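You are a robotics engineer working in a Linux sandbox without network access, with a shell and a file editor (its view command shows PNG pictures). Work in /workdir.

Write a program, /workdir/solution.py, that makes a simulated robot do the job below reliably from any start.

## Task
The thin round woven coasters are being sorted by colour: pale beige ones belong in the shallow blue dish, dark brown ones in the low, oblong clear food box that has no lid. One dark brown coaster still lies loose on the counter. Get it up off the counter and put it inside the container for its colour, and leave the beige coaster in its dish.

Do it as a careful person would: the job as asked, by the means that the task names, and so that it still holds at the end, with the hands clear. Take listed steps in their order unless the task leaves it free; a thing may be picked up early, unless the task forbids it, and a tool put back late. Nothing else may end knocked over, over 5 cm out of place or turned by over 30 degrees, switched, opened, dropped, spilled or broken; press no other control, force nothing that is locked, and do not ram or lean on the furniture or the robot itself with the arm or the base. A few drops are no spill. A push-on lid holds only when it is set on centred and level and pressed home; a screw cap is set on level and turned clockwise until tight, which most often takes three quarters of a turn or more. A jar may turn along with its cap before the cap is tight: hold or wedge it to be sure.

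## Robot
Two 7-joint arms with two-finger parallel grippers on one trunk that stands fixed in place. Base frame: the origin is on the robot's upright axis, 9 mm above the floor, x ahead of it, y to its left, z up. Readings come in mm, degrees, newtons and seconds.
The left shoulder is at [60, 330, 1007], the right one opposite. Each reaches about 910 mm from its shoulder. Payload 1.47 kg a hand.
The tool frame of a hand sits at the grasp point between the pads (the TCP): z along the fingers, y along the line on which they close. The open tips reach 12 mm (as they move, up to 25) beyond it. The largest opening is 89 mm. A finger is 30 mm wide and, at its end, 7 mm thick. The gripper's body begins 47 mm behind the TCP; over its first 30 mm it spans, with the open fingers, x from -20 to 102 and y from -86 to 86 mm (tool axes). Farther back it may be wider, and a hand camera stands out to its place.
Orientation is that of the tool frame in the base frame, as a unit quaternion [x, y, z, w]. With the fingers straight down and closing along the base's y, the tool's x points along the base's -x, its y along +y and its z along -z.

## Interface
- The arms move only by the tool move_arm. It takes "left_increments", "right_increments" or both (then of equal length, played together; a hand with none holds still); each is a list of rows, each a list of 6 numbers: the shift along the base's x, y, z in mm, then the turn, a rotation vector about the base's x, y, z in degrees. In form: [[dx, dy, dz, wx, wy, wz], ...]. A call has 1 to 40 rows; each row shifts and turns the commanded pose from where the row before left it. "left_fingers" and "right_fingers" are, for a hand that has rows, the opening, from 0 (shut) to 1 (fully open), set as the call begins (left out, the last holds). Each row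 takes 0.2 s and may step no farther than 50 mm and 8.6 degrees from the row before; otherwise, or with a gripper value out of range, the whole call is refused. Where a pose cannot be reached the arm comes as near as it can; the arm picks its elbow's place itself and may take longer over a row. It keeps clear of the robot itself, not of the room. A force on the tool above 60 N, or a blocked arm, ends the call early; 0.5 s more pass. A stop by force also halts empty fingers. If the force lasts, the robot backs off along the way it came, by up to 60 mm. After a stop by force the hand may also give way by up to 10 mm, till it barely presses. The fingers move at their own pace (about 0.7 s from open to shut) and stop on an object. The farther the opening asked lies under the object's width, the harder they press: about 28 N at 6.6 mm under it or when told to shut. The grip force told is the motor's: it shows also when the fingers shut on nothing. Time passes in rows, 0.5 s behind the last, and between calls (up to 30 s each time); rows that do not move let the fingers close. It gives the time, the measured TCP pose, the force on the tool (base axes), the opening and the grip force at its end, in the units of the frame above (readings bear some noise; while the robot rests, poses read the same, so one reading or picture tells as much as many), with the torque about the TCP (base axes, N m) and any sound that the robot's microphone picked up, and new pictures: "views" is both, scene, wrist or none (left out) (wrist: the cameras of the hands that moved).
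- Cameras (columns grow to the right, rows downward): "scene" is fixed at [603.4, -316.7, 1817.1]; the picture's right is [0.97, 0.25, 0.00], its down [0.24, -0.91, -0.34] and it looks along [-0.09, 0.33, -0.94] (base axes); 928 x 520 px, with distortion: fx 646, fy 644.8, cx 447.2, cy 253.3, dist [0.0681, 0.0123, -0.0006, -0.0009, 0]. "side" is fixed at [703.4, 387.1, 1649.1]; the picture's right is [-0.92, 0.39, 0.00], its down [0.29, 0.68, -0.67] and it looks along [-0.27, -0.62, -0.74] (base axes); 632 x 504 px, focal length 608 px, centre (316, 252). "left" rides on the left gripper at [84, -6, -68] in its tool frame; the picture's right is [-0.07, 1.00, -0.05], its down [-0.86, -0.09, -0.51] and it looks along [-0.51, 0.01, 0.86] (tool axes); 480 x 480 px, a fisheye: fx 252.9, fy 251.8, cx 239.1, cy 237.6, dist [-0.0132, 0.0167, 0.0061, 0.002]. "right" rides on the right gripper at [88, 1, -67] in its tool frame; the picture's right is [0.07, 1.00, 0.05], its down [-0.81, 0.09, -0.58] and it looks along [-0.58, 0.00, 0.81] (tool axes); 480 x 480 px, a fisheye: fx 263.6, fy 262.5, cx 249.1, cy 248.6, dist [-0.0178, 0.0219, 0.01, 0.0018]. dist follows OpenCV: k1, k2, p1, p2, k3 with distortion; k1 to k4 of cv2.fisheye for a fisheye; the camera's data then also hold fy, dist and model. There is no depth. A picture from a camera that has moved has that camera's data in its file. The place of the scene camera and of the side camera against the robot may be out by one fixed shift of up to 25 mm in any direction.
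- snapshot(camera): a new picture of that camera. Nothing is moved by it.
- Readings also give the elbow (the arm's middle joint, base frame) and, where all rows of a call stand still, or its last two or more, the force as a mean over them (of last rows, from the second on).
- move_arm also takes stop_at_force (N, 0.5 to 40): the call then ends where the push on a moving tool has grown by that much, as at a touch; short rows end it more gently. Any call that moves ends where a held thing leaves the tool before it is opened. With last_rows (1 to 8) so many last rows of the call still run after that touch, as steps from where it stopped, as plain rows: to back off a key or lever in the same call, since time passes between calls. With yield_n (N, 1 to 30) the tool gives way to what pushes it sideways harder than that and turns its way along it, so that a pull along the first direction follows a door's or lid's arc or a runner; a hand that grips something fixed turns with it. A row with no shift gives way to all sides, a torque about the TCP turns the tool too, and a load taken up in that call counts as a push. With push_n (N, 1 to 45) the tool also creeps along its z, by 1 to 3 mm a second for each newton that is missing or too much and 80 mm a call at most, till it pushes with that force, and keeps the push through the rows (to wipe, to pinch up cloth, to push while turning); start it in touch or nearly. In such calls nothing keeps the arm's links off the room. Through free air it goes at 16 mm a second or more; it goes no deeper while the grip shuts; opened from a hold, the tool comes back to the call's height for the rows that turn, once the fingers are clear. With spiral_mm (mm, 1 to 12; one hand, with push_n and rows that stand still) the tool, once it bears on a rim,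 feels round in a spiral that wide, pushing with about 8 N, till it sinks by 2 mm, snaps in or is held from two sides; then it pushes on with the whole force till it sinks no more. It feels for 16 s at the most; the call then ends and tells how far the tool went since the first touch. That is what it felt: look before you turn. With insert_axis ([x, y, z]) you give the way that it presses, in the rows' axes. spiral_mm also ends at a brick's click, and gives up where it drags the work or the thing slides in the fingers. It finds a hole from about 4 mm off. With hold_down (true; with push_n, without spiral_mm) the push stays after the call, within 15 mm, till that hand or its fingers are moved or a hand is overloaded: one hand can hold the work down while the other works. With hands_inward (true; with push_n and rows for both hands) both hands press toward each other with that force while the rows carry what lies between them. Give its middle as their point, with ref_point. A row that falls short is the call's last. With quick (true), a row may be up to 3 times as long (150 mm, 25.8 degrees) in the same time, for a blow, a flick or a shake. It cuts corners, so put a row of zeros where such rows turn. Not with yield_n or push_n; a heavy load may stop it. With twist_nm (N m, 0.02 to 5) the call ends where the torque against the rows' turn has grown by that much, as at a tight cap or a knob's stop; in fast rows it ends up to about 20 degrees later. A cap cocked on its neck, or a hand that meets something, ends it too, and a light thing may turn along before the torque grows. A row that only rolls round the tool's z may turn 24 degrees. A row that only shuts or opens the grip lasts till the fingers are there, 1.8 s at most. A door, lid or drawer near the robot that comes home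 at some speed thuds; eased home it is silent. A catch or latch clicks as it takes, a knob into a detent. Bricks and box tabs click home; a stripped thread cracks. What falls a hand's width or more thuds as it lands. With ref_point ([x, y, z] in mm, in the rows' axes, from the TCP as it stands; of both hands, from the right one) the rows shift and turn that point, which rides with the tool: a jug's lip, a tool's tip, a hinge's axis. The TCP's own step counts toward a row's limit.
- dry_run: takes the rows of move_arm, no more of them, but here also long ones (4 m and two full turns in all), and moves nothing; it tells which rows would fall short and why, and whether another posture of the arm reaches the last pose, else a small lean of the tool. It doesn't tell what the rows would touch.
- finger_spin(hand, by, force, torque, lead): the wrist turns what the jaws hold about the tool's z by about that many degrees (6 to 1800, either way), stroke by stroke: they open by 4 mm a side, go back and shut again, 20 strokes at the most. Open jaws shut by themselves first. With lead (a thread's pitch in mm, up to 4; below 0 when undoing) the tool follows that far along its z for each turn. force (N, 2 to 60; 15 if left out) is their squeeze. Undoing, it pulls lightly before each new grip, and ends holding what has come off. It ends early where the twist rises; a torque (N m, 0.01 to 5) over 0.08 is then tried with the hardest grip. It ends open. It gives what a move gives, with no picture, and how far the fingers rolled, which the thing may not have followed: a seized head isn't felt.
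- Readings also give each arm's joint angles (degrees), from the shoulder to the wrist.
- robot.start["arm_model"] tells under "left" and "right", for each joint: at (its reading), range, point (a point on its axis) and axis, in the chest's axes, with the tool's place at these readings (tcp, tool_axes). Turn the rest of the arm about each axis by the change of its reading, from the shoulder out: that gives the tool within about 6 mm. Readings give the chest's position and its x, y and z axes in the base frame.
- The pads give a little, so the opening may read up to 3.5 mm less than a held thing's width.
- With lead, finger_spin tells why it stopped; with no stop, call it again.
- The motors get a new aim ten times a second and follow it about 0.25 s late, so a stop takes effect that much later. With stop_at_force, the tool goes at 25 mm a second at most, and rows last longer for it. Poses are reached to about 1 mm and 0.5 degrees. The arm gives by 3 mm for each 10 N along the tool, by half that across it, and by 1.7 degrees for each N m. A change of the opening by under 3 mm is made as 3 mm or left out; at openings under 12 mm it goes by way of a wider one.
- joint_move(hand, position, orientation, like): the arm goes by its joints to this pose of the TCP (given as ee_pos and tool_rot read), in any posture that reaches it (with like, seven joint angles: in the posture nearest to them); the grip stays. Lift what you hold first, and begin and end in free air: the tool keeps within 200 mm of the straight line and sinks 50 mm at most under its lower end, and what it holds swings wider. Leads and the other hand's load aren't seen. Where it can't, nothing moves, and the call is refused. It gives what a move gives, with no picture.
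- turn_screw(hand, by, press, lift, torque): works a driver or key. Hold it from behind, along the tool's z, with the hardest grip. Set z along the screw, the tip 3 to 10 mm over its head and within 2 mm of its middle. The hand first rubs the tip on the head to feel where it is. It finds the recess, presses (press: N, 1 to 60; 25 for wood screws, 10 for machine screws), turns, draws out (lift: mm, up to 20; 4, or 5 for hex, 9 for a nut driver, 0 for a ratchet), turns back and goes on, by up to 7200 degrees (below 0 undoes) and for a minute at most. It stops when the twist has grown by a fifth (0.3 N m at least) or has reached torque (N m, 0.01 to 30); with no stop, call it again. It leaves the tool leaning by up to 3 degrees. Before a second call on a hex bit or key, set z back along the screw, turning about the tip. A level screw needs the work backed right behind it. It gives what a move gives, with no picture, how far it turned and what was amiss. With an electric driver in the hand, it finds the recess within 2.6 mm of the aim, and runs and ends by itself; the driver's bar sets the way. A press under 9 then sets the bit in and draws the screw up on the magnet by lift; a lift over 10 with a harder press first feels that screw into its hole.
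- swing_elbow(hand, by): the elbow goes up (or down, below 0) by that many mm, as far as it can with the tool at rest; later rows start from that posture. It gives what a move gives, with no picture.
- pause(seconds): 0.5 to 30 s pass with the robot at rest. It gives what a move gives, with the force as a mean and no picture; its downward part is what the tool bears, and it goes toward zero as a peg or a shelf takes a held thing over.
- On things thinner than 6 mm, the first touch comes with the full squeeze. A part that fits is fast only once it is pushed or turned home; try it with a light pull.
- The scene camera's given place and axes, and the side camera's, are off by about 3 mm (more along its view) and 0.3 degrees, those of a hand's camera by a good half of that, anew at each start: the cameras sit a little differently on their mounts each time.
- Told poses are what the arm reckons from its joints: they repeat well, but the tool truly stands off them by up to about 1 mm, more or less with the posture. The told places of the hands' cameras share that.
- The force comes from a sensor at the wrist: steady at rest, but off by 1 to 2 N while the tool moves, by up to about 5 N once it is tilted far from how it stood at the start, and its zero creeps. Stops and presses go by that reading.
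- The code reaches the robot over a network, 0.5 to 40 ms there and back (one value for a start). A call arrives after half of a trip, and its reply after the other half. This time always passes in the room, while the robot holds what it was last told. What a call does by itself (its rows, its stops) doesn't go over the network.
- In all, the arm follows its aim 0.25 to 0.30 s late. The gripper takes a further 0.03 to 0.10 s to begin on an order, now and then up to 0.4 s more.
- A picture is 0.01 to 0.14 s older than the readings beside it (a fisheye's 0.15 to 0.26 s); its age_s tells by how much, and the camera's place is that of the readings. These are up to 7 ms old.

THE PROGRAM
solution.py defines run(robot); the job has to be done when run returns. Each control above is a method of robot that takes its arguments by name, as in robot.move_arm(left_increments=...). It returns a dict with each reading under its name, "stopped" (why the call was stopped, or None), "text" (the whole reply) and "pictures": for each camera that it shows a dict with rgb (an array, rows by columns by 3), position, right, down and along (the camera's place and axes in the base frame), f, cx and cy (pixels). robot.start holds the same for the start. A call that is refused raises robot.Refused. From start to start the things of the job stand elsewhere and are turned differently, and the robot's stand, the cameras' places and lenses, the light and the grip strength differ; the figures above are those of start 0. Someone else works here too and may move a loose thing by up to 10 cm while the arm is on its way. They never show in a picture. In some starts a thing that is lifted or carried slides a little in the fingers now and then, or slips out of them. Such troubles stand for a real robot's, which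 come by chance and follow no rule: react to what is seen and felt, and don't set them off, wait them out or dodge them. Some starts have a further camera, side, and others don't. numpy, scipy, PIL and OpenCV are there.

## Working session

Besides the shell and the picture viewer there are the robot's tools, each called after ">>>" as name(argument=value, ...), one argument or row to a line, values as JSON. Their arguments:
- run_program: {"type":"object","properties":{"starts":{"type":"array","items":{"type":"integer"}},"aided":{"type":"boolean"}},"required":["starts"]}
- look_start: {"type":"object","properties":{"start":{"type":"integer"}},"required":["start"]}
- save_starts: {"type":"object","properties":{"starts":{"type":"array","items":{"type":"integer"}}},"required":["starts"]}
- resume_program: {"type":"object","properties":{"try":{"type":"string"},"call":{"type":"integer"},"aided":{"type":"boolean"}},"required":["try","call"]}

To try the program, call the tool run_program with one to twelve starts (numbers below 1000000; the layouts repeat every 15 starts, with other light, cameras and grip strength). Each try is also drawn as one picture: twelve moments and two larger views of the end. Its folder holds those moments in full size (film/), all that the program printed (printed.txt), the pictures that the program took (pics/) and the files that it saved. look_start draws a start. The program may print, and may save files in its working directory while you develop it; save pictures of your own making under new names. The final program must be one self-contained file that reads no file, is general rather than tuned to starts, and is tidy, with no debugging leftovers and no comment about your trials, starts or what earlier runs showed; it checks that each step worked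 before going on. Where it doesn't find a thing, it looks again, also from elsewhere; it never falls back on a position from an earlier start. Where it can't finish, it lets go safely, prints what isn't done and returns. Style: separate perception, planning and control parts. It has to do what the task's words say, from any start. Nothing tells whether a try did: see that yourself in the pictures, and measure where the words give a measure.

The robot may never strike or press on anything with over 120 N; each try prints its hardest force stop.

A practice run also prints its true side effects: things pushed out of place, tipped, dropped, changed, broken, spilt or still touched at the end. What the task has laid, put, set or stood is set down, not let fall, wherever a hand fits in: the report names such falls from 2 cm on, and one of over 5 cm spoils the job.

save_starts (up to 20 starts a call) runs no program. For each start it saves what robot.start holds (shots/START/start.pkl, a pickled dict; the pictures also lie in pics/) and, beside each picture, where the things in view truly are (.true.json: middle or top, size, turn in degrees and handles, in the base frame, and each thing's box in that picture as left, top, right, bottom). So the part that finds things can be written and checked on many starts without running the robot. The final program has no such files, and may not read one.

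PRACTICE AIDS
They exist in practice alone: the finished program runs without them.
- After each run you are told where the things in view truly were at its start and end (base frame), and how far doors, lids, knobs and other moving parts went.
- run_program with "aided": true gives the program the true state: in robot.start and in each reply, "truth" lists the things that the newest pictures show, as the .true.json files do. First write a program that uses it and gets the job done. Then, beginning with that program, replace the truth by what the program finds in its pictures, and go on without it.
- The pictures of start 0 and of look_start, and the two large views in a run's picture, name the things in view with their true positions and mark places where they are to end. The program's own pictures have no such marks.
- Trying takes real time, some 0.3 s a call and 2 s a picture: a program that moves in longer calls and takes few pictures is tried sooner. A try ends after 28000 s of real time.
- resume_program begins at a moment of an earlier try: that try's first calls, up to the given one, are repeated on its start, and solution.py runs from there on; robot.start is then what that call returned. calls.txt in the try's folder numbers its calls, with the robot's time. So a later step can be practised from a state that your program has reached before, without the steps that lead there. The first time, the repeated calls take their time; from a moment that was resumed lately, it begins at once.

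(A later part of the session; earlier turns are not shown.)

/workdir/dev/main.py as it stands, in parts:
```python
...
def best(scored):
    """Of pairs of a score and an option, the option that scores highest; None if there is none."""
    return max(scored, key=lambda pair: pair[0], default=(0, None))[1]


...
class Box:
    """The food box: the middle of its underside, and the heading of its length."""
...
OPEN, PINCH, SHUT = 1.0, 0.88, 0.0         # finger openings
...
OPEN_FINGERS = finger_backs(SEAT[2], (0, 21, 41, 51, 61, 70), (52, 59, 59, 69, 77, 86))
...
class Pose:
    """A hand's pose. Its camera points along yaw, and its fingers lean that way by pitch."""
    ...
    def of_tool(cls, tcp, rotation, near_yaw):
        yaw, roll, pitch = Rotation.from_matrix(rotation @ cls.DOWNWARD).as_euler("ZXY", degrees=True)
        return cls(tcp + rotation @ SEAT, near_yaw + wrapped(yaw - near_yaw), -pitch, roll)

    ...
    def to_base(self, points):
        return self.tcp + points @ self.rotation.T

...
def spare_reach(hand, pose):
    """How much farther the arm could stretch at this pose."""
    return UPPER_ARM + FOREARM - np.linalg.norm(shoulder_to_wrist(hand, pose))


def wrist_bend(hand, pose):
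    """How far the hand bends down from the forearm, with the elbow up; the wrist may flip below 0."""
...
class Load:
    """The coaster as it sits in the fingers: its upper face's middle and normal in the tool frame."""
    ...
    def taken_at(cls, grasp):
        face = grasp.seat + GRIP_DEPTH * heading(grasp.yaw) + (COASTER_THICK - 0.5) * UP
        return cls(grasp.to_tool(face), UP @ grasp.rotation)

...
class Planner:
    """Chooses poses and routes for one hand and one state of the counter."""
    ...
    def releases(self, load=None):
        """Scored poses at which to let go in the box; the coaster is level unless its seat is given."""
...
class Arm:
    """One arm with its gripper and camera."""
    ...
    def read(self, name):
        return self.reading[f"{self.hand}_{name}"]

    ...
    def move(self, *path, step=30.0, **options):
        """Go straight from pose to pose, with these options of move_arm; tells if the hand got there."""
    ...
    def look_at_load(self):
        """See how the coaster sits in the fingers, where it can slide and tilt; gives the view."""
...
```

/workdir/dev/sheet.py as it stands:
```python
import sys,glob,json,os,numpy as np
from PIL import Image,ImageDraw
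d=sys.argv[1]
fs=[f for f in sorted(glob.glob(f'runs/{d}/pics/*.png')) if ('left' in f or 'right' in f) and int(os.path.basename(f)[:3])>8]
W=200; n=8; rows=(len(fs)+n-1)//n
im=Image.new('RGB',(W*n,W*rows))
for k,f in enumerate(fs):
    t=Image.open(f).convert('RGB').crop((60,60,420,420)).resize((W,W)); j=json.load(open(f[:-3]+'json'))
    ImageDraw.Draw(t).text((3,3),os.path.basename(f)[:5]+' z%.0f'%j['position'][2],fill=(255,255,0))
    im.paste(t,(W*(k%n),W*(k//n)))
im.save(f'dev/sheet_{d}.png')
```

>>> run_program(
  starts=[3001,3002,3003,3004,3005,3006,3007,3008,3009,3010,3011,3012],
)

```text
start 3001: the program ran to its end; ended at 82 s after 46 calls; force stops 0; side effects: none; picture: runs/059_start3001/film.png
truly, at the start (base frame, mm): woven coaster middle [600.0, 250.0, 932.0], turned 128.0 degrees; foodbox top [668.0, 96.0, 933.0], turned -173.0 degrees
truly, at the end (base frame, mm): woven coaster middle [668.0, 99.0, 936.0], turned 86.0 degrees; foodbox top [668.0, 96.0, 933.0], turned -173.0 degrees; woven coaster middle [699.0, 495.0, 942.0], turned -85.0 degrees; shallow dish middle [699.0, 495.0, 944.0], turned -85.0 degrees; back left burner knob middle [544.0, -475.0, 837.0], turned to 0.0 degrees (shut 0.0, open 180.0); food box middle [668.0, 96.0, 961.0], turned -173.0 degrees
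truly, parts that move: back left burner knob turns from 0 (shut) to 180 (open) degrees: 0 at the start, 0 to 0 on the way, 0 at the end
The dark coaster has been set down in the food box.

start 3002: the program ran to its end; ended at 103 s after 55 calls; force stops 0; side effects: woven coaster was let fall 2 cm into its place; picture: runs/059_start3002/film.png
truly, at the start (base frame, mm): woven coaster middle [682.0, 147.0, 928.0], turned 30.0 degrees; foodbox top [762.0, -87.0, 929.0], turned -116.0 degrees
truly, at the end (base frame, mm): woven coaster middle [763.0, -87.0, 932.0], turned 31.0 degrees; foodbox top [762.0, -87.0, 929.0], turned -116.0 degrees
The dark coaster has been set down in the food box.

start 3003: the program ran to its end; ended at 97 s after 56 calls; force stops 0; side effects: none; picture: runs/059_start3003/film.png
truly, at the start (base frame, mm): woven coaster middle [597.0, 258.0, 918.0], turned -171.0 degrees; foodbox top [648.0, -18.0, 919.0], turned -106.0 degrees; food box middle [648.0, -18.0, 947.0], turned -106.0 degrees
truly, at the end (base frame, mm): woven coaster middle [646.0, -18.0, 922.0], turned 130.0 degrees; foodbox top [648.0, -18.0, 919.0], turned -106.0 degrees; woven coaster middle [627.0, 397.0, 928.0], turned -88.0 degrees; shallow dish middle [627.0, 397.0, 930.0], turned -88.0 degrees; back left burner knob middle [471.0, -502.0, 823.0], turned to 0.0 degrees (shut 0.0, open 180.0)
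truly, parts that move: back left burner knob turns from 0 (shut) to 180 (open) degrees: 0 at the start, 0 to 0 on the way, 0 at the end
The dark coaster has been set down in the food box.

start 3004: the program ran to its end; ended at 116 s after 67 calls; force stops 0; side effects: none; picture: runs/059_start3004/film.png
truly, at the start (base frame, mm): woven coaster middle [680.0, 101.0, 932.0], turned 69.0 degrees; foodbox top [750.0, -74.0, 933.0], turned -37.0 degrees; food box middle [750.0, -74.0, 961.0], turned -37.0 degrees
truly, at the end (base frame, mm): woven coaster middle [749.0, -74.0, 936.0], turned 109.0 degrees; foodbox top [750.0, -74.0, 933.0], turned -37.0 degrees; woven coaster middle [744.0, 366.0, 942.0], turned -89.0 degrees; shallow dish middle [744.0, 366.0, 944.0], turned -89.0 degrees
The dark coaster has been set down in the food box.

start 3005: the program ran to its end; ended at 88 s after 45 calls; force stops 0; side effects: none; picture: runs/059_start3005/film.png
truly, at the start (base frame, mm): woven coaster middle [607.0, 144.0, 925.0], turned -92.0 degrees; foodbox top [596.0, -119.0, 926.0], turned -4.0 degrees; food box middle [596.0, -119.0, 955.0], turned -4.0 degrees
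truly, at the end (base frame, mm): woven coaster middle [604.0, -119.0, 929.0], turned -150.0 degrees; foodbox top [596.0, -119.0, 926.0], turned -4.0 degrees; food box middle [596.0, -119.0, 955.0], turned -4.0 degrees; woven coaster middle [708.0, 385.0, 936.0], turned -90.0 degrees; shallow dish middle [708.0, 385.0, 937.0], turned -90.0 degrees
truly, parts that move: igniter button slides from 0 (shut) to 4 (open) mm: -0 at the start, -0 to -0 on the way, -0 at the end
The dark coaster has been set down in the food box.

start 3006: the program ran to its end; ended at 76 s after 44 calls; force stops 0; side effects: none; picture: runs/059_start3006/film.png
truly, at the start (base frame, mm): woven coaster middle [653.0, 214.0, 924.0], turned -168.0 degrees; foodbox top [706.0, 35.0, 925.0], turned -52.0 degrees
truly, at the end (base frame, mm): woven coaster middle [711.0, 29.0, 928.0], turned -176.0 degrees; foodbox top [706.0, 35.0, 925.0], turned -52.0 degrees; woven coaster middle [656.0, 488.0, 934.0], turned -84.0 degrees; shallow dish middle [656.0, 488.0, 936.0], turned -84.0 degrees
The dark coaster has been set down in the food box.

start 3007: the program ran to its end; ended at 80 s after 48 calls; force stops 0; side effects: none; picture: runs/059_start3007/film.png
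truly, at the start (base frame, mm): woven coaster middle [623.0, 135.0, 921.0], turned 84.0 degrees; foodbox top [612.0, -32.0, 922.0], turned 59.0 degrees; food box middle [612.0, -32.0, 951.0], turned 59.0 degrees
truly, at the end (base frame, mm): woven coaster middle [612.0, -33.0, 925.0], turned 26.0 degrees; foodbox top [612.0, -32.0, 922.0], turned 59.0 degrees; woven coaster middle [740.0, 392.0, 932.0], turned -95.0 degrees; shallow dish middle [740.0, 392.0, 933.0], turned -95.0 degrees
The dark coaster has been set down in the food box.

start 3008: the program ran to its end; ended at 80 s after 46 calls; force stops 0; side effects: none; picture: runs/059_start3008/film.png
truly, at the start (base frame, mm): woven coaster middle [642.0, 152.0, 919.0], turned -29.0 degrees; foodbox top [693.0, -129.0, 920.0], turned -59.0 degrees; food box middle [693.0, -129.0, 948.0], turned -59.0 degrees
truly, at the end (base frame, mm): woven coaster middle [692.0, -129.0, 923.0], turned -25.0 degrees; foodbox top [693.0, -129.0, 920.0], turned -59.0 degrees; food box middle [693.0, -129.0, 948.0], turned -59.0 degrees
The dark coaster has been set down in the food box.

start 3009: the program ran to its end; ended at 276 s after 153 calls; force stops 0; side effects: none; picture: runs/059_start3009/film.png
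truly, at the start (base frame, mm): woven coaster middle [779.0, 96.0, 932.0], turned -124.0 degrees; foodbox top [641.0, -143.0, 933.0], turned -150.0 degrees; food box middle [641.0, -143.0, 962.0], turned -150.0 degrees
truly, at the end (base frame, mm): woven coaster middle [639.0, -142.0, 936.0], turned -116.0 degrees; foodbox top [641.0, -143.0, 933.0], turned -150.0 degrees; food box middle [641.0, -143.0, 962.0], turned -150.0 degrees
truly, parts that move: blender pulse button slides from 0 (shut) to 4 (open) mm: -0 at the start, -0 to -0 on the way, -0 at the end
The dark coaster has been set down in the food box.

start 3010: the program ran to its end; ended at 219 s after 134 calls; force stops 0; side effects: none; picture: runs/059_start3010/film.png
truly, at the start (base frame, mm): woven coaster middle [811.0, 138.0, 922.0], turned -75.0 degrees; foodbox top [692.0, -116.0, 923.0], turned 76.0 degrees; food box middle [692.0, -116.0, 951.0], turned 76.0 degrees
truly, at the end (base frame, mm): woven coaster middle [691.0, -117.0, 926.0], turned -117.0 degrees; foodbox top [692.0, -116.0, 923.0], turned 76.0 degrees; food box middle [692.0, -116.0, 951.0], turned 76.0 degrees
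truly, parts that move: blender pulse button slides from 0 (shut) to 4 (open) mm: -0 at the start, -0 to -0 on the way, -0 at the end; blender high button slides from 0 (shut) to 4 (open) mm: -0 at the start, -0 to -0 on the way, -0 at the end; blender medium button slides from 0 (shut) to 4 (open) mm: -0 at the start, -0 to -0 on the way, -0 at the end; blender low button slides from 0 (shut) to 4 (open) mm: -0 at the start, -0 to -0 on the way, -0 at the end; igniter button slides from 0 (shut) to 4 (open) mm: -0 at the start, -0 to -0 on the way, -0 at the end
The dark coaster has been set down in the food box.

start 3011: the program ran to its end; ended at 87 s after 45 calls; force stops 0; side effects: none; picture: runs/059_start3011/film.png
truly, at the start (base frame, mm): woven coaster middle [679.0, 104.0, 931.0], turned -176.0 degrees; foodbox top [711.0, -35.0, 932.0], turned -180.0 degrees; food box middle [711.0, -35.0, 960.0], turned -180.0 degrees
truly, at the end (base frame, mm): woven coaster middle [727.0, -33.0, 935.0], turned -168.0 degrees; foodbox top [711.0, -35.0, 932.0], turned -180.0 degrees
The dark coaster has been set down in the food box.

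start 3012: the program ran to its end; ended at 77 s after 42 calls; force stops 0; side effects: none; picture: runs/059_start3012/film.png
truly, at the start (base frame, mm): woven coaster middle [625.0, 212.0, 932.0], turned -180.0 degrees; foodbox top [624.0, -13.0, 933.0], turned -150.0 degrees; food box middle [624.0, -13.0, 961.0], turned -150.0 degrees
truly, at the end (base frame, mm): woven coaster middle [623.0, -12.0, 936.0], turned 132.0 degrees; foodbox top [624.0, -13.0, 933.0], turned -150.0 degrees; back left burner knob middle [541.0, -511.0, 837.0], turned to 0.0 degrees (shut 0.0, open 180.0)
truly, parts that move: back left burner knob turns from 0 (shut) to 180 (open) degrees: 0 at the start, 0 to 0 on the way, 0 at the end
The dark coaster has been set down in the food box.
```

>>> run_program(
  starts=[3013,3014,3015,3016,3017,3018,3019,3020,3021,3022,3023,3024],
)

```text
start 3013: the program ran to its end; ended at 83 s after 46 calls; force stops 0; side effects: none; picture: runs/060_start3013/film.png
truly, at the start (base frame, mm): woven coaster middle [604.0, 152.0, 926.0], turned -122.0 degrees; foodbox top [623.0, -4.0, 927.0], turned 5.0 degrees
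truly, at the end (base frame, mm): woven coaster middle [624.0, -1.0, 930.0], turned -164.0 degrees; foodbox top [623.0, -4.0, 927.0], turned 5.0 degrees; woven coaster middle [666.0, 450.0, 936.0], turned -86.0 degrees; shallow dish middle [666.0, 450.0, 937.0], turned -86.0 degrees
The dark coaster has been set down in the food box.

start 3014: the program ran to its end; ended at 77 s after 42 calls; force stops 0; side effects: none; picture: runs/060_start3014/film.png
truly, at the start (base frame, mm): woven coaster middle [641.0, 94.0, 931.0], turned 95.0 degrees; foodbox top [729.0, -178.0, 932.0], turned 30.0 degrees
truly, at the end (base frame, mm): woven coaster middle [736.0, -172.0, 935.0], turned -3.0 degrees; foodbox top [729.0, -178.0, 932.0], turned 30.0 degrees; food box middle [729.0, -178.0, 961.0], turned 30.0 degrees
The dark coaster has been set down in the food box.

start 3015: the program ran to its end; ended at 91 s after 59 calls; force stops 0; side effects: none; picture: runs/060_start3015/film.png
truly, at the start (base frame, mm): woven coaster middle [762.0, -27.0, 914.0], turned -79.0 degrees; foodbox top [571.0, -172.0, 915.0], turned 126.0 degrees; food box middle [571.0, -172.0, 944.0], turned 126.0 degrees
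truly, at the end (base frame, mm): woven coaster middle [568.0, -173.0, 918.0], turned -88.0 degrees; foodbox top [571.0, -172.0, 915.0], turned 126.0 degrees; food box middle [571.0, -172.0, 944.0], turned 126.0 degrees
truly, parts that move: blender pulse button slides from 0 (shut) to 4 (open) mm: -0 at the start, -0 to -0 on the way, -0 at the end; blender high button slides from 0 (shut) to 4 (open) mm: -0 at the start, -0 to -0 on the way, -0 at the end; blender medium button slides from 0 (shut) to 4 (open) mm: -0 at the start, -0 to -0 on the way, -0 at the end
The dark coaster has been set down in the food box.

start 3016: the program ran to its end; ended at 80 s after 45 calls; force stops 0; side effects: none; picture: runs/060_start3016/film.png
truly, at the start (base frame, mm): woven coaster middle [600.0, 250.0, 932.0], turned 128.0 degrees; foodbox top [668.0, 96.0, 933.0], turned -173.0 degrees; food box middle [668.0, 96.0, 961.0], turned -173.0 degrees
truly, at the end (base frame, mm): woven coaster middle [677.0, 102.0, 936.0], turned 41.0 degrees; foodbox top [668.0, 96.0, 933.0], turned -173.0 degrees; woven coaster middle [699.0, 495.0, 942.0], turned -85.0 degrees; shallow dish middle [699.0, 495.0, 944.0], turned -85.0 degrees; back left burner knob middle [544.0, -475.0, 837.0], turned to 0.0 degrees (shut 0.0, open 180.0); food box middle [668.0, 96.0, 961.0], turned -173.0 degrees
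truly, parts that move: back left burner knob turns from 0 (shut) to 180 (open) degrees: 0 at the start, 0 to 0 on the way, 0 at the end
The dark coaster has been set down in the food box.

start 3017: the program ran to its end; ended at 105 s after 57 calls; force stops 0; side effects: none; picture: runs/060_start3017/film.png
truly, at the start (base frame, mm): woven coaster middle [682.0, 147.0, 928.0], turned 30.0 degrees; foodbox top [762.0, -87.0, 929.0], turned -116.0 degrees
truly, at the end (base frame, mm): woven coaster middle [763.0, -87.0, 932.0], turned 31.0 degrees; foodbox top [762.0, -87.0, 929.0], turned -116.0 degrees
The dark coaster has been set down in the food box.

start 3018: the program ran to its end; ended at 90 s after 50 calls; force stops 0; side effects: none; picture: runs/060_start3018/film.png
truly, at the start (base frame, mm): woven coaster middle [597.0, 258.0, 918.0], turned -171.0 degrees; foodbox top [648.0, -18.0, 919.0], turned -106.0 degrees; food box middle [648.0, -18.0, 947.0], turned -106.0 degrees
truly, at the end (base frame, mm): woven coaster middle [645.0, -17.0, 922.0], turned -162.0 degrees; foodbox top [648.0, -18.0, 919.0], turned -106.0 degrees; woven coaster middle [627.0, 397.0, 928.0], turned -88.0 degrees; shallow dish middle [627.0, 397.0, 930.0], turned -88.0 degrees; back left burner knob middle [471.0, -502.0, 823.0], turned to 0.0 degrees (shut 0.0, open 180.0)
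truly, parts that move: back left burner knob turns from 0 (shut) to 180 (open) degrees: 0 at the start, 0 to 0 on the way, 0 at the end
The dark coaster has been set down in the food box.

start 3019: the program ran to its end; ended at 90 s after 50 calls; force stops 0; side effects: none; picture: runs/060_start3019/film.png
truly, at the start (base frame, mm): woven coaster middle [680.0, 101.0, 932.0], turned 69.0 degrees; foodbox top [750.0, -74.0, 933.0], turned -37.0 degrees
truly, at the end (base frame, mm): woven coaster middle [749.0, -76.0, 936.0], turned 132.0 degrees; foodbox top [750.0, -74.0, 933.0], turned -37.0 degrees; woven coaster middle [744.0, 366.0, 942.0], turned -89.0 degrees; shallow dish middle [744.0, 366.0, 944.0], turned -89.0 degrees
The dark coaster has been set down in the food box.

start 3020: the program ran to its end; ended at 83 s after 43 calls; force stops 0; side effects: none; picture: runs/060_start3020/film.png
truly, at the start (base frame, mm): woven coaster middle [607.0, 144.0, 925.0], turned -92.0 degrees; foodbox top [596.0, -119.0, 926.0], turned -4.0 degrees; food box middle [596.0, -119.0, 955.0], turned -4.0 degrees
truly, at the end (base frame, mm): woven coaster middle [603.0, -119.0, 929.0], turned -150.0 degrees; foodbox top [596.0, -119.0, 926.0], turned -4.0 degrees; food box middle [596.0, -119.0, 955.0], turned -4.0 degrees; woven coaster middle [708.0, 385.0, 936.0], turned -90.0 degrees; shallow dish middle [708.0, 385.0, 937.0], turned -90.0 degrees
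The dark coaster has been set down in the food box.

start 3021: the program ran to its end; ended at 83 s after 43 calls; force stops 0; side effects: none; picture: runs/060_start3021/film.png
truly, at the start (base frame, mm): woven coaster middle [653.0, 214.0, 924.0], turned -168.0 degrees; foodbox top [706.0, 35.0, 925.0], turned -52.0 degrees; food box middle [706.0, 35.0, 953.0], turned -52.0 degrees
truly, at the end (base frame, mm): woven coaster middle [712.0, 29.0, 928.0], turned 161.0 degrees; foodbox top [706.0, 35.0, 925.0], turned -52.0 degrees; woven coaster middle [656.0, 488.0, 934.0], turned -84.0 degrees; shallow dish middle [656.0, 488.0, 936.0], turned -84.0 degrees; back left burner knob middle [524.0, -519.0, 829.0], turned to 0.0 degrees (shut 0.0, open 180.0)
truly, parts that move: back left burner knob turns from 0 (shut) to 180 (open) degrees: 0 at the start, 0 to 0 on the way, 0 at the end
The dark coaster has been set down in the food box.

start 3022: the program ran to its end; ended at 95 s after 52 calls; force stops 0; side effects: none; picture: runs/060_start3022/film.png
truly, at the start (base frame, mm): woven coaster middle [623.0, 135.0, 921.0], turned 84.0 degrees; foodbox top [612.0, -32.0, 922.0], turned 59.0 degrees; food box middle [612.0, -32.0, 951.0], turned 59.0 degrees
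truly, at the end (base frame, mm): woven coaster middle [610.0, -32.0, 925.0], turned 25.0 degrees; foodbox top [612.0, -32.0, 922.0], turned 59.0 degrees; woven coaster middle [740.0, 392.0, 932.0], turned -95.0 degrees; shallow dish middle [740.0, 392.0, 933.0], turned -95.0 degrees
The dark coaster has been set down in the food box.

start 3023: the program ran to its end; ended at 76 s after 46 calls; force stops 0; side effects: none; picture: runs/060_start3023/film.png
truly, at the start (base frame, mm): woven coaster middle [642.0, 152.0, 919.0], turned -29.0 degrees; foodbox top [693.0, -129.0, 920.0], turned -59.0 degrees; food box middle [693.0, -129.0, 948.0], turned -59.0 degrees
truly, at the end (base frame, mm): woven coaster middle [691.0, -131.0, 923.0], turned -26.0 degrees; foodbox top [693.0, -129.0, 920.0], turned -59.0 degrees; food box middle [693.0, -129.0, 948.0], turned -59.0 degrees
The dark coaster has been set down in the food box.

start 3024: the program ran to its end; ended at 152 s after 85 calls; force stops 0; side effects: none; picture: runs/060_start3024/film.png
truly, at the start (base frame, mm): woven coaster middle [779.0, 96.0, 932.0], turned -124.0 degrees; foodbox top [641.0, -143.0, 933.0], turned -150.0 degrees; food box middle [641.0, -143.0, 962.0], turned -150.0 degrees
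truly, at the end (base frame, mm): woven coaster middle [642.0, -142.0, 936.0], turned -138.0 degrees; foodbox top [641.0, -143.0, 933.0], turned -150.0 degrees; food box middle [641.0, -143.0, 962.0], turned -150.0 degrees
truly, parts that move: blender pulse button slides from 0 (shut) to 4 (open) mm: -0 at the start, -0 to -0 on the way, -0 at the end
The dark coaster has been set down in the food box.
```

```bash
cd /workdir && sed -i 's/W=200; n=8/W=160; n=10/' dev/sheet.py; for d in 059_start3002 059_start3009 059_start3010 060_start3024 059_start3004; do python3 dev/sheet.py $d; echo $d; awk '{printf "%s%.1f ", ($4=="snapshot"?"S":""), $2-p; p=$2}' runs/$d/calls.txt; echo; done
```

```text
059_start3002
6.7 6.7 S0.3 S0.3 S0.0 S0.1 6.8 S0.2 3.0 1.5 S0.3 2.0 S0.2 3.6 2.0 S0.3 1.3 1.6 1.3 S0.2 4.5 4.1 S0.3 4.6 1.9 S0.2 0.8 2.6 1.5 1.6 0.7 5.4 0.7 S0.3 5.5 S0.2 5.5 S0.3 1.9 1.5 2.3 S0.3 S0.4 1.8 1.6 S0.2 1.8 1.3 0.8 1.6 1.5 1.2 1.1 S0.3 4.2 
059_start3009
6.6 6.6 S0.3 S0.3 S0.0 S0.0 7.7 1.5 S0.3 2.3 S0.3 3.7 1.5 S0.3 3.7 2.4 S0.3 0.7 2.5 1.5 1.6 0.7 4.7 S0.3 4.9 S0.3 4.8 S0.2 2.5 3.1 S0.3 0.8 3.3 4.2 1.4 0.7 1.5 1.5 1.4 2.1 S0.3 2.9 S0.3 3.7 2.5 S0.3 0.7 2.3 0.7 1.6 0.7 3.9 S0.3 4.0 S0.3 4.1 S0.2 4.2 S0.3 4.0 S0.2 4.8 S0.3 1.8 1.7 S0.2 1.4 1.5 4.4 1.3 0.7 1.6 1.5 2.1 3.1 S0.3 3.1 S0.3 3.7 0.7 2.3 S0.2 0.8 2.5 0.7 1.6 0.7 4.7 S0.3 4.8 S0.3 4.7 S0.3 1.7 3.3 S0.3 3.4 0.7 4.2 1.3 0.7 1.5 1.6 1.5 2.1 0.7 S0.3 3.5 0.7 0.9 S0.2 S0.3 S0.0 S0.1 7.2 1.5 S0.3 2.5 S0.2 3.3 S0.3 3.7 2.5 S0.2 0.8 2.3 0.9 1.5 0.7 4.2 S0.2 4.1 S0.2 4.0 S0.3 4.2 S0.2 1.9 1.4 S0.3 S0.3 2.6 1.5 S0.2 1.9 1.3 0.7 1.6 1.5 1.5 1.4 S0.3 4.1 
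059_start3010
6.6 6.6 S0.3 S0.3 S0.1 S0.0 6.8 S0.3 2.4 S0.3 1.9 0.8 S0.2 3.7 2.7 S0.3 1.4 1.6 1.2 S0.3 3.8 2.2 3.4 2.6 0.8 4.0 0.8 1.6 1.6 1.6 2.0 2.2 S0.3 1.7 S0.3 3.7 2.2 S0.3 0.8 2.4 0.8 1.6 0.8 5.4 0.8 S0.3 1.8 0.8 2.0 S0.3 2.7 4.1 2.2 0.8 1.6 1.6 1.4 2.1 S0.3 2.8 0.8 0.8 S0.3 S0.3 S0.0 S0.1 6.8 S0.3 2.6 0.8 S0.3 3.1 0.8 S0.3 4.5 2.4 S0.3 0.9 2.5 0.9 1.5 0.8 5.7 0.7 S0.4 2.5 0.8 2.0 1.6 1.4 S0.3 3.4 0.8 5.0 S0.3 4.6 2.4 S0.3 0.8 2.7 0.7 1.6 0.8 1.6 S0.3 1.8 0.9 S0.3 1.7 S0.3 1.7 S0.3 1.7 S0.3 1.7 S0.3 1.7 S0.3 1.9 0.8 2.6 S0.3 S0.4 2.7 S0.3 2.0 2.2 0.8 1.6 1.6 1.4 1.6 S0.3 3.0 
060_start3024
6.6 6.5 S0.3 S0.3 S0.0 S0.1 7.3 S0.3 2.4 S0.2 2.9 S0.3 3.7 2.2 S0.3 1.4 1.5 0.8 2.1 S0.3 1.5 S0.3 3.6 2.2 S0.3 0.7 2.6 0.7 1.6 0.8 5.4 S0.3 5.4 S0.3 5.5 S0.3 1.7 1.6 S0.2 1.7 4.5 1.3 0.8 1.5 1.6 2.1 2.0 0.7 S0.3 2.1 0.8 S0.3 3.6 2.2 S0.3 0.8 2.4 0.8 1.5 0.8 5.4 S0.2 5.5 S0.3 5.5 S0.2 5.5 S0.3 1.7 0.8 1.7 S0.3 S0.3 1.9 S0.3 2.0 1.4 0.8 1.5 1.6 1.3 1.4 0.7 S0.3 4.1 
059_start3004
6.7 6.5 S0.3 S0.3 S0.0 S0.0 6.9 1.5 S0.2 1.9 S0.3 2.7 S0.3 3.6 1.8 S0.2 0.8 2.3 0.7 1.5 0.7 4.7 S0.3 4.8 S0.2 5.0 S0.3 1.8 2.7 1.5 1.7 S0.3 2.0 S0.3 3.5 2.3 S0.2 0.8 2.5 0.8 1.6 0.7 3.7 S0.2 3.8 S0.3 3.8 S0.2 3.8 S0.3 1.7 2.0 S0.3 S0.3 S0.1 2.5 S0.3 1.9 1.3 0.7 1.6 1.5 2.1 0.7 1.8 S0.2 3.5 
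```

View /workdir/dev/sheet_059_start3002.png

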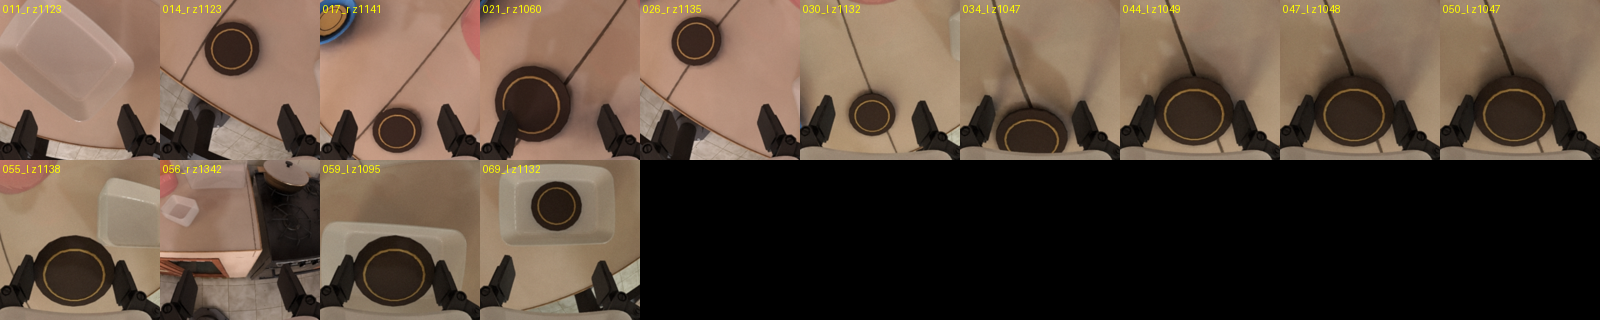

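View /workdir/dev/sheet_059_start3009.png

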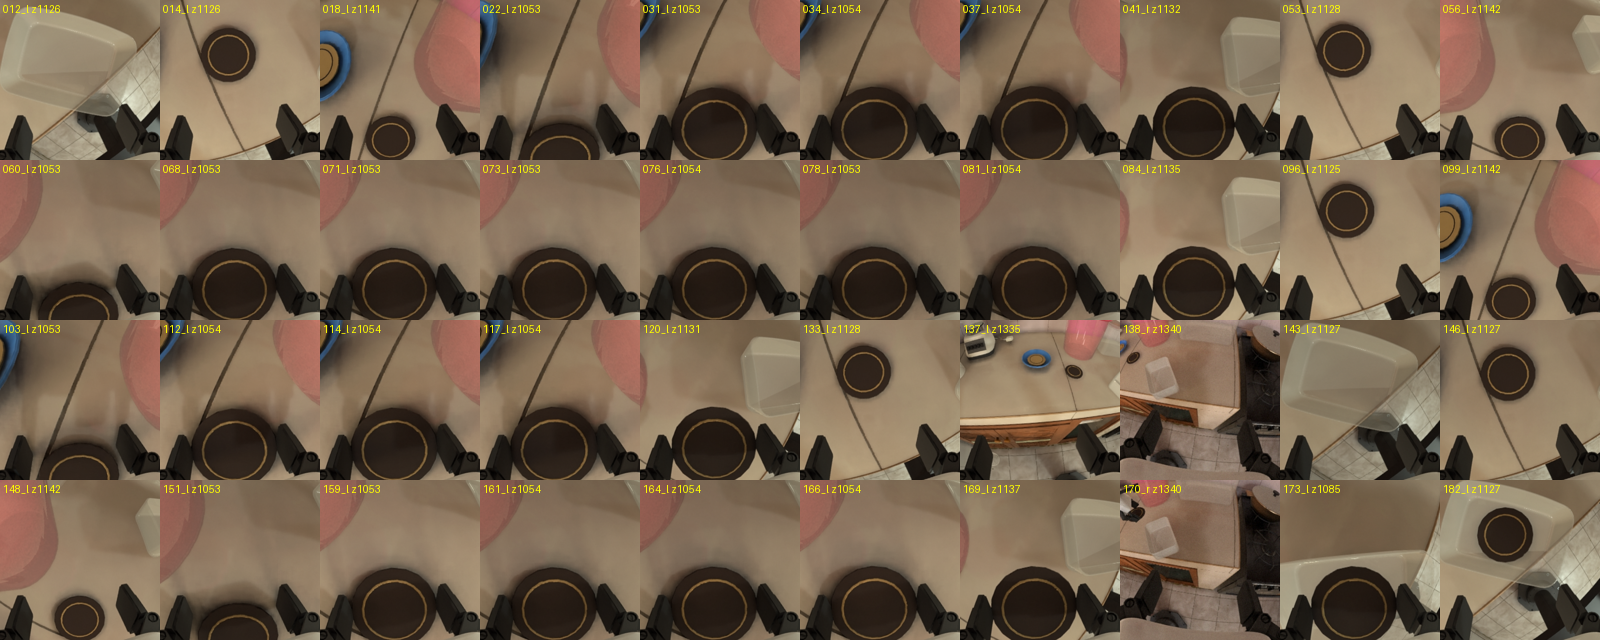

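View /workdir/dev/sheet_059_start3010.png

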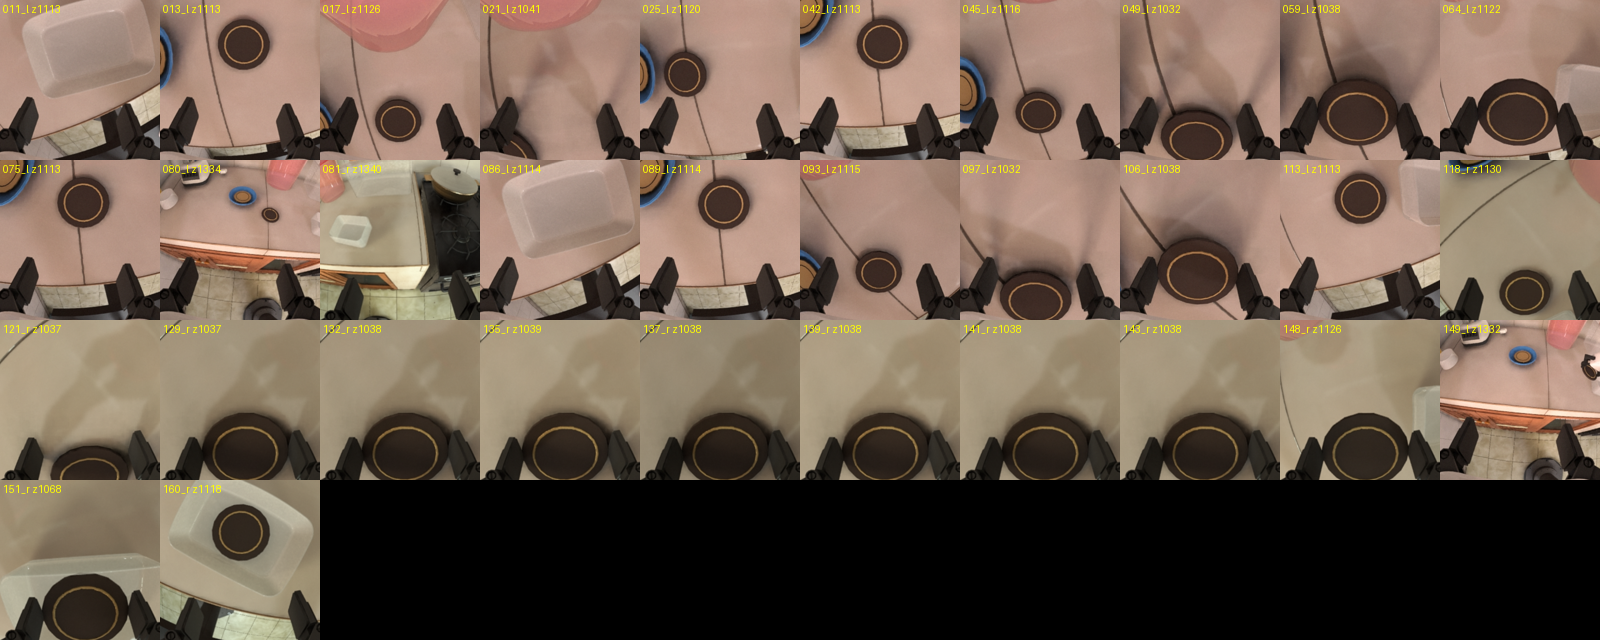

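```bash
cd /workdir && sed -n 38,50p runs/059_start3010/calls.txt; sed -n 40,50p runs/059_start3002/calls.txt; python3 - <<'E'
s=open('dev/main.py').read()
s+='''

def run(robot):
    s = robot.start
    def show(s):
        for h in ("left",):
            p = Pose.of_tool(np.array(s[h+"_ee_pos"]), Rotation.from_quat(s[h+"_tool_rot"]).as_matrix(), 0)
            print(s["time"], s["stopped"], p.seat.round(1), round(p.yaw,1), round(p.pitch,1), round(p.roll,1), s[h+"_joint angles"], s[h+"_ft_force"], s[h+"_width"], "reach", round(spare_reach(h,p)), "bend", round(wrist_bend(h,p)))
    show(s); print(s["text"][:400])
    show(robot.pause(seconds=1))
'''
open('solution.py','w').write(s)
E
```

```text
38 72.9 s snapshot
39 73.7 s move_arm
40 76.1 s move_arm
41 76.9 s move_arm
42 78.5 s move_arm
43 79.3 s move_arm
44 84.7 s move_arm
45 85.5 s move_arm
46 85.8 s snapshot
47 87.6 s move_arm
48 88.4 s move_arm
49 90.4 s move_arm
50 90.7 s snapshot
40 82.5 s move_arm
41 84.8 s move_arm
42 85.1 s snapshot
43 85.5 s snapshot
44 87.3 s move_arm
45 88.9 s move_arm
46 89.1 s snapshot
47 90.9 s move_arm
48 92.2 s move_arm
49 93.0 s move_arm
50 94.6 s move_arm
```

>>> resume_program(
  try="059_start3010",
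  call=43,
)

```text
start 3010: the program ran to its end; ended at 81 s after 1 calls; force stops 0; side effects: coaster is still touched; picture: runs/061_start3010/film.png
truly, at the start (base frame, mm): woven coaster middle [811.0, 138.0, 922.0], turned -75.0 degrees; foodbox top [692.0, -116.0, 923.0], turned 76.0 degrees; food box middle [692.0, -116.0, 951.0], turned 76.0 degrees
truly, at the end (base frame, mm): woven coaster middle [739.0, 193.0, 922.0], turned -81.0 degrees; foodbox top [692.0, -116.0, 923.0], turned 76.0 degrees; woven coaster middle [835.0, 333.0, 932.0], turned -92.0 degrees; shallow dish middle [835.0, 333.0, 933.0], turned -92.0 degrees; food box middle [692.0, -116.0, 951.0], turned 76.0 degrees; tall plastic tub middle [1034.0, 104.0, 1055.0], turned -70.0 degrees; tall tub lid middle [1034.0, 104.0, 1195.0], turned -70.0 degrees; blender plug middle [1058.0, 468.0, 940.0], turned 169.0 degrees
truly, parts that move: blender pulse button slides from 0 (shut) to 4 (open) mm: -0 at the start, -0 to -0 on the way, -0 at the end; blender high button slides from 0 (shut) to 4 (open) mm: -0 at the start, -0 to -0 on the way, -0 at the end; blender medium button slides from 0 (shut) to 4 (open) mm: -0 at the start, -0 to -0 on the way, -0 at the end; blender low button slides from 0 (shut) to 4 (open) mm: -0 at the start, -0 to -0 on the way, -0 at the end
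79.3 None [736.5 194.4 920.6] -22.9 25.0 -0.1 [-3.9, 31.1, 17.5, 89.9, -5.3, 35.8, -10.0] [-1.0, 0.0, 1.5] 88.3 reach 108 bend 36
time: 79.3
left_ee_pos: [744.4, 191.1, 937.8]
left_tool_rot: [0.957, -0.194, 0.212, 0.044]
left_ft_force: [-1.0, 0.0, 1.5]
left_ft_torque: [0.02, -0.1, 0.03]
left_width: 88.3
left_finger_force: 26.5
left_joint angles: [-3.9, 31.1, 17.5, 89.9, -5.3, 35.8, -10.0]
left_elbow: [254.9, 327.0, 1232.0]
right_ee_pos: [428.3, -329.9, 1225.8]
right_tool_rot: [0.887, 0.002, 0.461, 0.003]
right_ft_force: [-0.
80.8 None [736.7 194.3 920.6] -22.9 25.0 -0.1 [-3.9, 31.2, 17.5, 89.8, -5.3, 35.8, -10.0] [-0.3, 0.0, -0.1] 88.3 reach 107 bend 36
```

>>> resume_program(
  try="059_start3010",
  call=44,
)

```text
start 3010: the program ran to its end; ended at 86 s after 1 calls; force stops 0; side effects: coaster is still touched; picture: runs/062_start3010/film.png
truly, at the start (base frame, mm): woven coaster middle [811.0, 138.0, 922.0], turned -75.0 degrees; foodbox top [692.0, -116.0, 923.0], turned 76.0 degrees; food box middle [692.0, -116.0, 951.0], turned 76.0 degrees
truly, at the end (base frame, mm): woven coaster middle [742.0, 192.0, 928.0], turned -81.0 degrees; foodbox top [692.0, -116.0, 923.0], turned 76.0 degrees; woven coaster middle [835.0, 333.0, 932.0], turned -92.0 degrees; shallow dish middle [835.0, 333.0, 933.0], turned -92.0 degrees; food box middle [692.0, -116.0, 951.0], turned 76.0 degrees; tall plastic tub middle [1034.0, 104.0, 1055.0], turned -70.0 degrees; tall tub lid middle [1034.0, 104.0, 1195.0], turned -70.0 degrees; blender plug middle [1058.0, 468.0, 940.0], turned 169.0 degrees
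84.7 None [739.1 193.7 926.8] -23.0 24.8 0.3 [-1.8, 31.1, 15.3, 88.4, -4.4, 37.1, -10.5] [3.5, -1.2, 7.5] 88.3 reach 103 bend 37
time: 84.7
left_ee_pos: [747.0, 190.3, 944.0]
left_tool_rot: [0.957, -0.195, 0.211, 0.04]
left_ft_force: [3.5, -1.2, 7.5]
left_ft_torque: [0.07, 0.21, 0.01]
left_width: 88.3
left_finger_force: 26.8
left_joint angles: [-1.8, 31.1, 15.3, 88.4, -4.4, 37.1, -10.5]
left_elbow: [254.9, 322.0, 1232.0]
right_ee_pos: [428.3, -329.8, 1225.9]
right_tool_rot: [0.887, 0.002, 0.461, 0.002]
right_ft_force: [-0.3
86.3 None [739.1 193.8 926. ] -23.0 24.8 0.3 [-1.8, 31.1, 15.2, 88.6, -4.4, 37.0, -10.5] [3.2, -1.1, 7.0] 88.3 reach 103 bend 37
```

>>> resume_program(
  try="059_start3002",
  call=47,
)

```text
start 3002: the program ran to its end; ended at 92 s after 1 calls; force stops 0; side effects: coaster is still touched; picture: runs/063_start3002/film.png
truly, at the start (base frame, mm): woven coaster middle [682.0, 147.0, 928.0], turned 30.0 degrees; foodbox top [762.0, -87.0, 929.0], turned -116.0 degrees
truly, at the end (base frame, mm): woven coaster middle [762.0, -87.0, 956.0], turned 31.0 degrees; foodbox top [762.0, -87.0, 929.0], turned -116.0 degrees; food box middle [762.0, -87.0, 957.0], turned -116.0 degrees; storage box middle [1004.0, -256.0, 1030.0], turned -96.0 degrees; tall plastic tub middle [996.0, 92.0, 1061.0], turned -129.0 degrees; annatto tub middle [1014.0, -162.0, 1168.0], turned -96.0 degrees; storage box lid middle [1004.0, -256.0, 1139.0], turned -96.0 degrees; annatto tub lid middle [1014.0, -162.0, 1196.0], turned -96.0 degrees; tall tub lid middle [996.0, 92.0, 1201.0], turned -129.0 degrees; colander middle [829.0, 81.0, 611.0], turned -91.0 degrees
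90.9 None [759.  -85.7 946.6] -25.6 35.4 0.0 [27.4, 52.4, 7.6, 54.0, -13.8, 39.0, 12.6] [-0.1, -0.4, -0.5] 88.4 reach 24 bend 38
time: 90.9
left_ee_pos: [763.7, -88.0, 965.1]
left_tool_rot: [0.929, -0.211, 0.297, 0.067]
left_ft_force: [-0.1, -0.4, -0.5]
left_ft_torque: [0.02, -0.04, 0.03]
left_width: 88.4
left_finger_force: 23.4
left_joint angles: [27.4, 52.4, 7.6, 54.0, -13.8, 39.0, 12.6]
left_elbow: [291.1, 202.2, 1144.0]
right_ee_pos: [429.0, -329.8, 1225.4]
right_tool_rot: [0.888, 0.002, 0.46, 0.002]
right_ft_force: [-0
92.4 None [758.9 -85.7 946.8] -25.6 35.3 0.0 [27.4, 52.4, 7.6, 54.0, -13.8, 39.0, 12.6] [-0.1, -0.5, -0.4] 88.4 reach 24 bend 38
```

```bash
cd /workdir && cp dev/main.py solution.py
```

```text
(no output)
```

```bash
cd /workdir && cat > dev/falltest2.py <<'E'
import sys,numpy as np
sys.path.insert(0,'dev'); from main import *
class NoC:
    def distance(s,k,p): return np.full(len(p),500.)
for name,hand,c,yaw,gp in [('L2','left',[762,-87,925],-116,35),('L2','right',[762,-87,925],-116,35),('L11','left',[711,-35,928],180,35),('L11','right',[711,-35,928],180,35),('L5','left',[596,-119,922],-4,15),('L4','right',[750,-74,929],-37,35),('L4','left',[750,-74,929],-37,25),('L9','left',[641,-143,929],-150,35),('L10','left',[692,-116,919],76,35),('L10','left',[692,-116,919],76,20),('L8','left',[693,-129,916],-59,20),('L3','left',[648,-18,915],-106,10),('L14','left',[729,-178,928],30,25)]:
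    box=Box(np.array(c,float),yaw)
    pl=Planner(hand,box,NoC(),c[2],0,0,(),OPEN_FINGERS)
    lv=best(pl.level_releases)
    if lv is None: print(name,hand,None); continue
    out=[]
    for d in (-15,-10,-5,0,5,10,15):
        g=Pose(np.zeros(3),0,gp); base=Load.taken_at(g); t=np.radians(gp+d)
        load=Load(base.face+4.5*base.normal,np.array([np.sin(t),0,-np.cos(t)]))
        r=best(replace(pl,front=load.front).releases(load))
        out.append(f'{d}:'+(f'{r.to_base(load.face)[2]-c[2]-10:.1f}@{r.pitch:.0f}' if r else '-'))
    print(name,hand,'grasp',gp,'level release',lv.pitch,lv.roll,f'{max(s for s,_ in pl.level_releases):.0f}',*out)
E
python3 dev/falltest2.py; python3 - <<'E'
s=open('/workdir/dev/main.py').read()
h=open('/workdir/dev/hook.py').read()
s+='''

def run(robot):
    arm = Arm(robot, "left"); arm.opening = PINCH
    pose = Pose(np.array([736.5,194.4,920.6]), -22.9, 25.0)
    arm.load = Load.taken_at(pose)
    rocking = [replace(pose, pitch=p) for p in (60., 10.)]
    for k in range(4):
        ok = arm.move(*rocking, *rocking, pose, stop_at_force=25)
        arm.look_at_load()
        print(ok, arm.reading["stopped"], arm.pose.seat.round(1), arm.pose.pitch, arm.read("ft_force"), arm.load.hold)
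'''
open('/workdir/solution.py','w').write(s+h)
E
```

```text
L2 left grasp 35 level release 35.0 -0.0 33 -15:19.9@35 -10:20.7@35 -5:20.3@35 0:20.3@35 5:20.3@35 10:20.7@35 15:19.9@35
L2 right grasp 35 level release 20.0 0.0 42 -15:15.9@20 -10:16.9@20 -5:16.2@20 0:16.9@20 5:16.0@20 10:16.0@25 15:19.5@25
L11 left grasp 35 level release 30.0 4.0 33 -15:17.6@25 -10:17.6@25 -5:17.6@25 0:17.6@25 5:16.9@25 10:18.5@25 15:17.8@30
L11 right grasp 35 level release 15.0 -4.0 42 -15:14.4@15 -10:15.3@15 -5:14.3@15 0:16.3@15 5:16.0@20 10:16.0@25 15:19.5@25
L5 left grasp 15 level release 15.0 0.0 45 -15:15.3@10 -10:15.8@10 -5:15.8@10 0:13.8@5 5:15.3@10 10:15.8@10 15:16.3@10
L4 right grasp 35 level release 20.0 -0.0 44 -15:13.9@15 -10:14.7@15 -5:13.9@15 0:16.9@20 5:16.0@20 10:16.0@25 15:19.5@25
L4 left None
L9 left grasp 35 level release 20.0 0.0 44 -15:15.9@20 -10:16.9@20 -5:16.2@20 0:16.9@20 5:16.0@20 10:16.0@25 15:19.5@25
L10 left grasp 35 level release 25.0 -0.0 41 -15:16.9@25 -10:16.5@25 -5:16.9@25 0:16.2@25 5:16.9@25 10:16.0@25 15:17.5@30
L10 left grasp 20 level release 25.0 -0.0 41 -15:16.0@25 -10:16.9@25 -5:16.2@25 0:16.0@25 5:16.0@25 10:16.0@25 15:16.2@25
L8 left None
L3 left grasp 10 level release 10.0 -0.0 49 -15:15.4@10 -10:14.7@10 -5:15.6@10 0:15.6@10 5:15.6@10 10:14.7@10 15:15.4@10
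L14 left None
```

>>> resume_program(
  try="059_start3010",
  call=43,
  aided=true,
)

```text
start 3010: the program ran to its end; ended at 104 s after 10 calls; force stops 0; side effects: coaster is still touched; picture: runs/064_start3010/film.png
truly, at the start (base frame, mm): woven coaster middle [811.0, 138.0, 922.0], turned -75.0 degrees; foodbox top [692.0, -116.0, 923.0], turned 76.0 degrees; food box middle [692.0, -116.0, 951.0], turned 76.0 degrees
truly, at the end (base frame, mm): woven coaster middle [746.0, 191.0, 922.0], turned -81.0 degrees; foodbox top [692.0, -116.0, 923.0], turned 76.0 degrees; woven coaster middle [835.0, 333.0, 932.0], turned -92.0 degrees; shallow dish middle [835.0, 333.0, 933.0], turned -92.0 degrees; food box middle [692.0, -116.0, 951.0], turned 76.0 degrees; tall plastic tub middle [1034.0, 104.0, 1055.0], turned -70.0 degrees; tall tub lid middle [1034.0, 104.0, 1195.0], turned -70.0 degrees; blender plug middle [1058.0, 468.0, 940.0], turned 169.0 degrees
False None [737.2 195.1 924.2] 24.469911572448964 [1.9, 0.0, 5.7] 7.112016155377282
True None [737.3 193.  922.7] 25.422768381840772 [2.2, -1.0, 7.1] 6.08393757408018
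False stopped in row 20 (left hand): the force on the tool changed by as much as was asked; the commanded pose now lies on the row's line, as far along as the tool got [737.  193.7 920.3] 51.62213885202924 [-0.5, 0.1, 0.5] 7.2593529586795364
False stopped in row 17 (left hand): the force on the tool changed by as much as was asked; the commanded pose now lies on the row's line, as far along as the tool got [739.  194.4 920.5] 52.91750834472875 [-0.8, 1.2, 1.6] 7.081823391370286
```

```bash
cd /workdir && cp dev/main.py solution.py; grep "true coaster" runs/064*/trace.txt
```

```text
       true coaster [741.0, 193.0, 925.0] tilt 5
       true coaster [742.0, 191.0, 924.0] tilt 2
       true coaster [743.0, 191.0, 922.0] tilt 0
       true coaster [746.0, 191.0, 922.0] tilt 0
```

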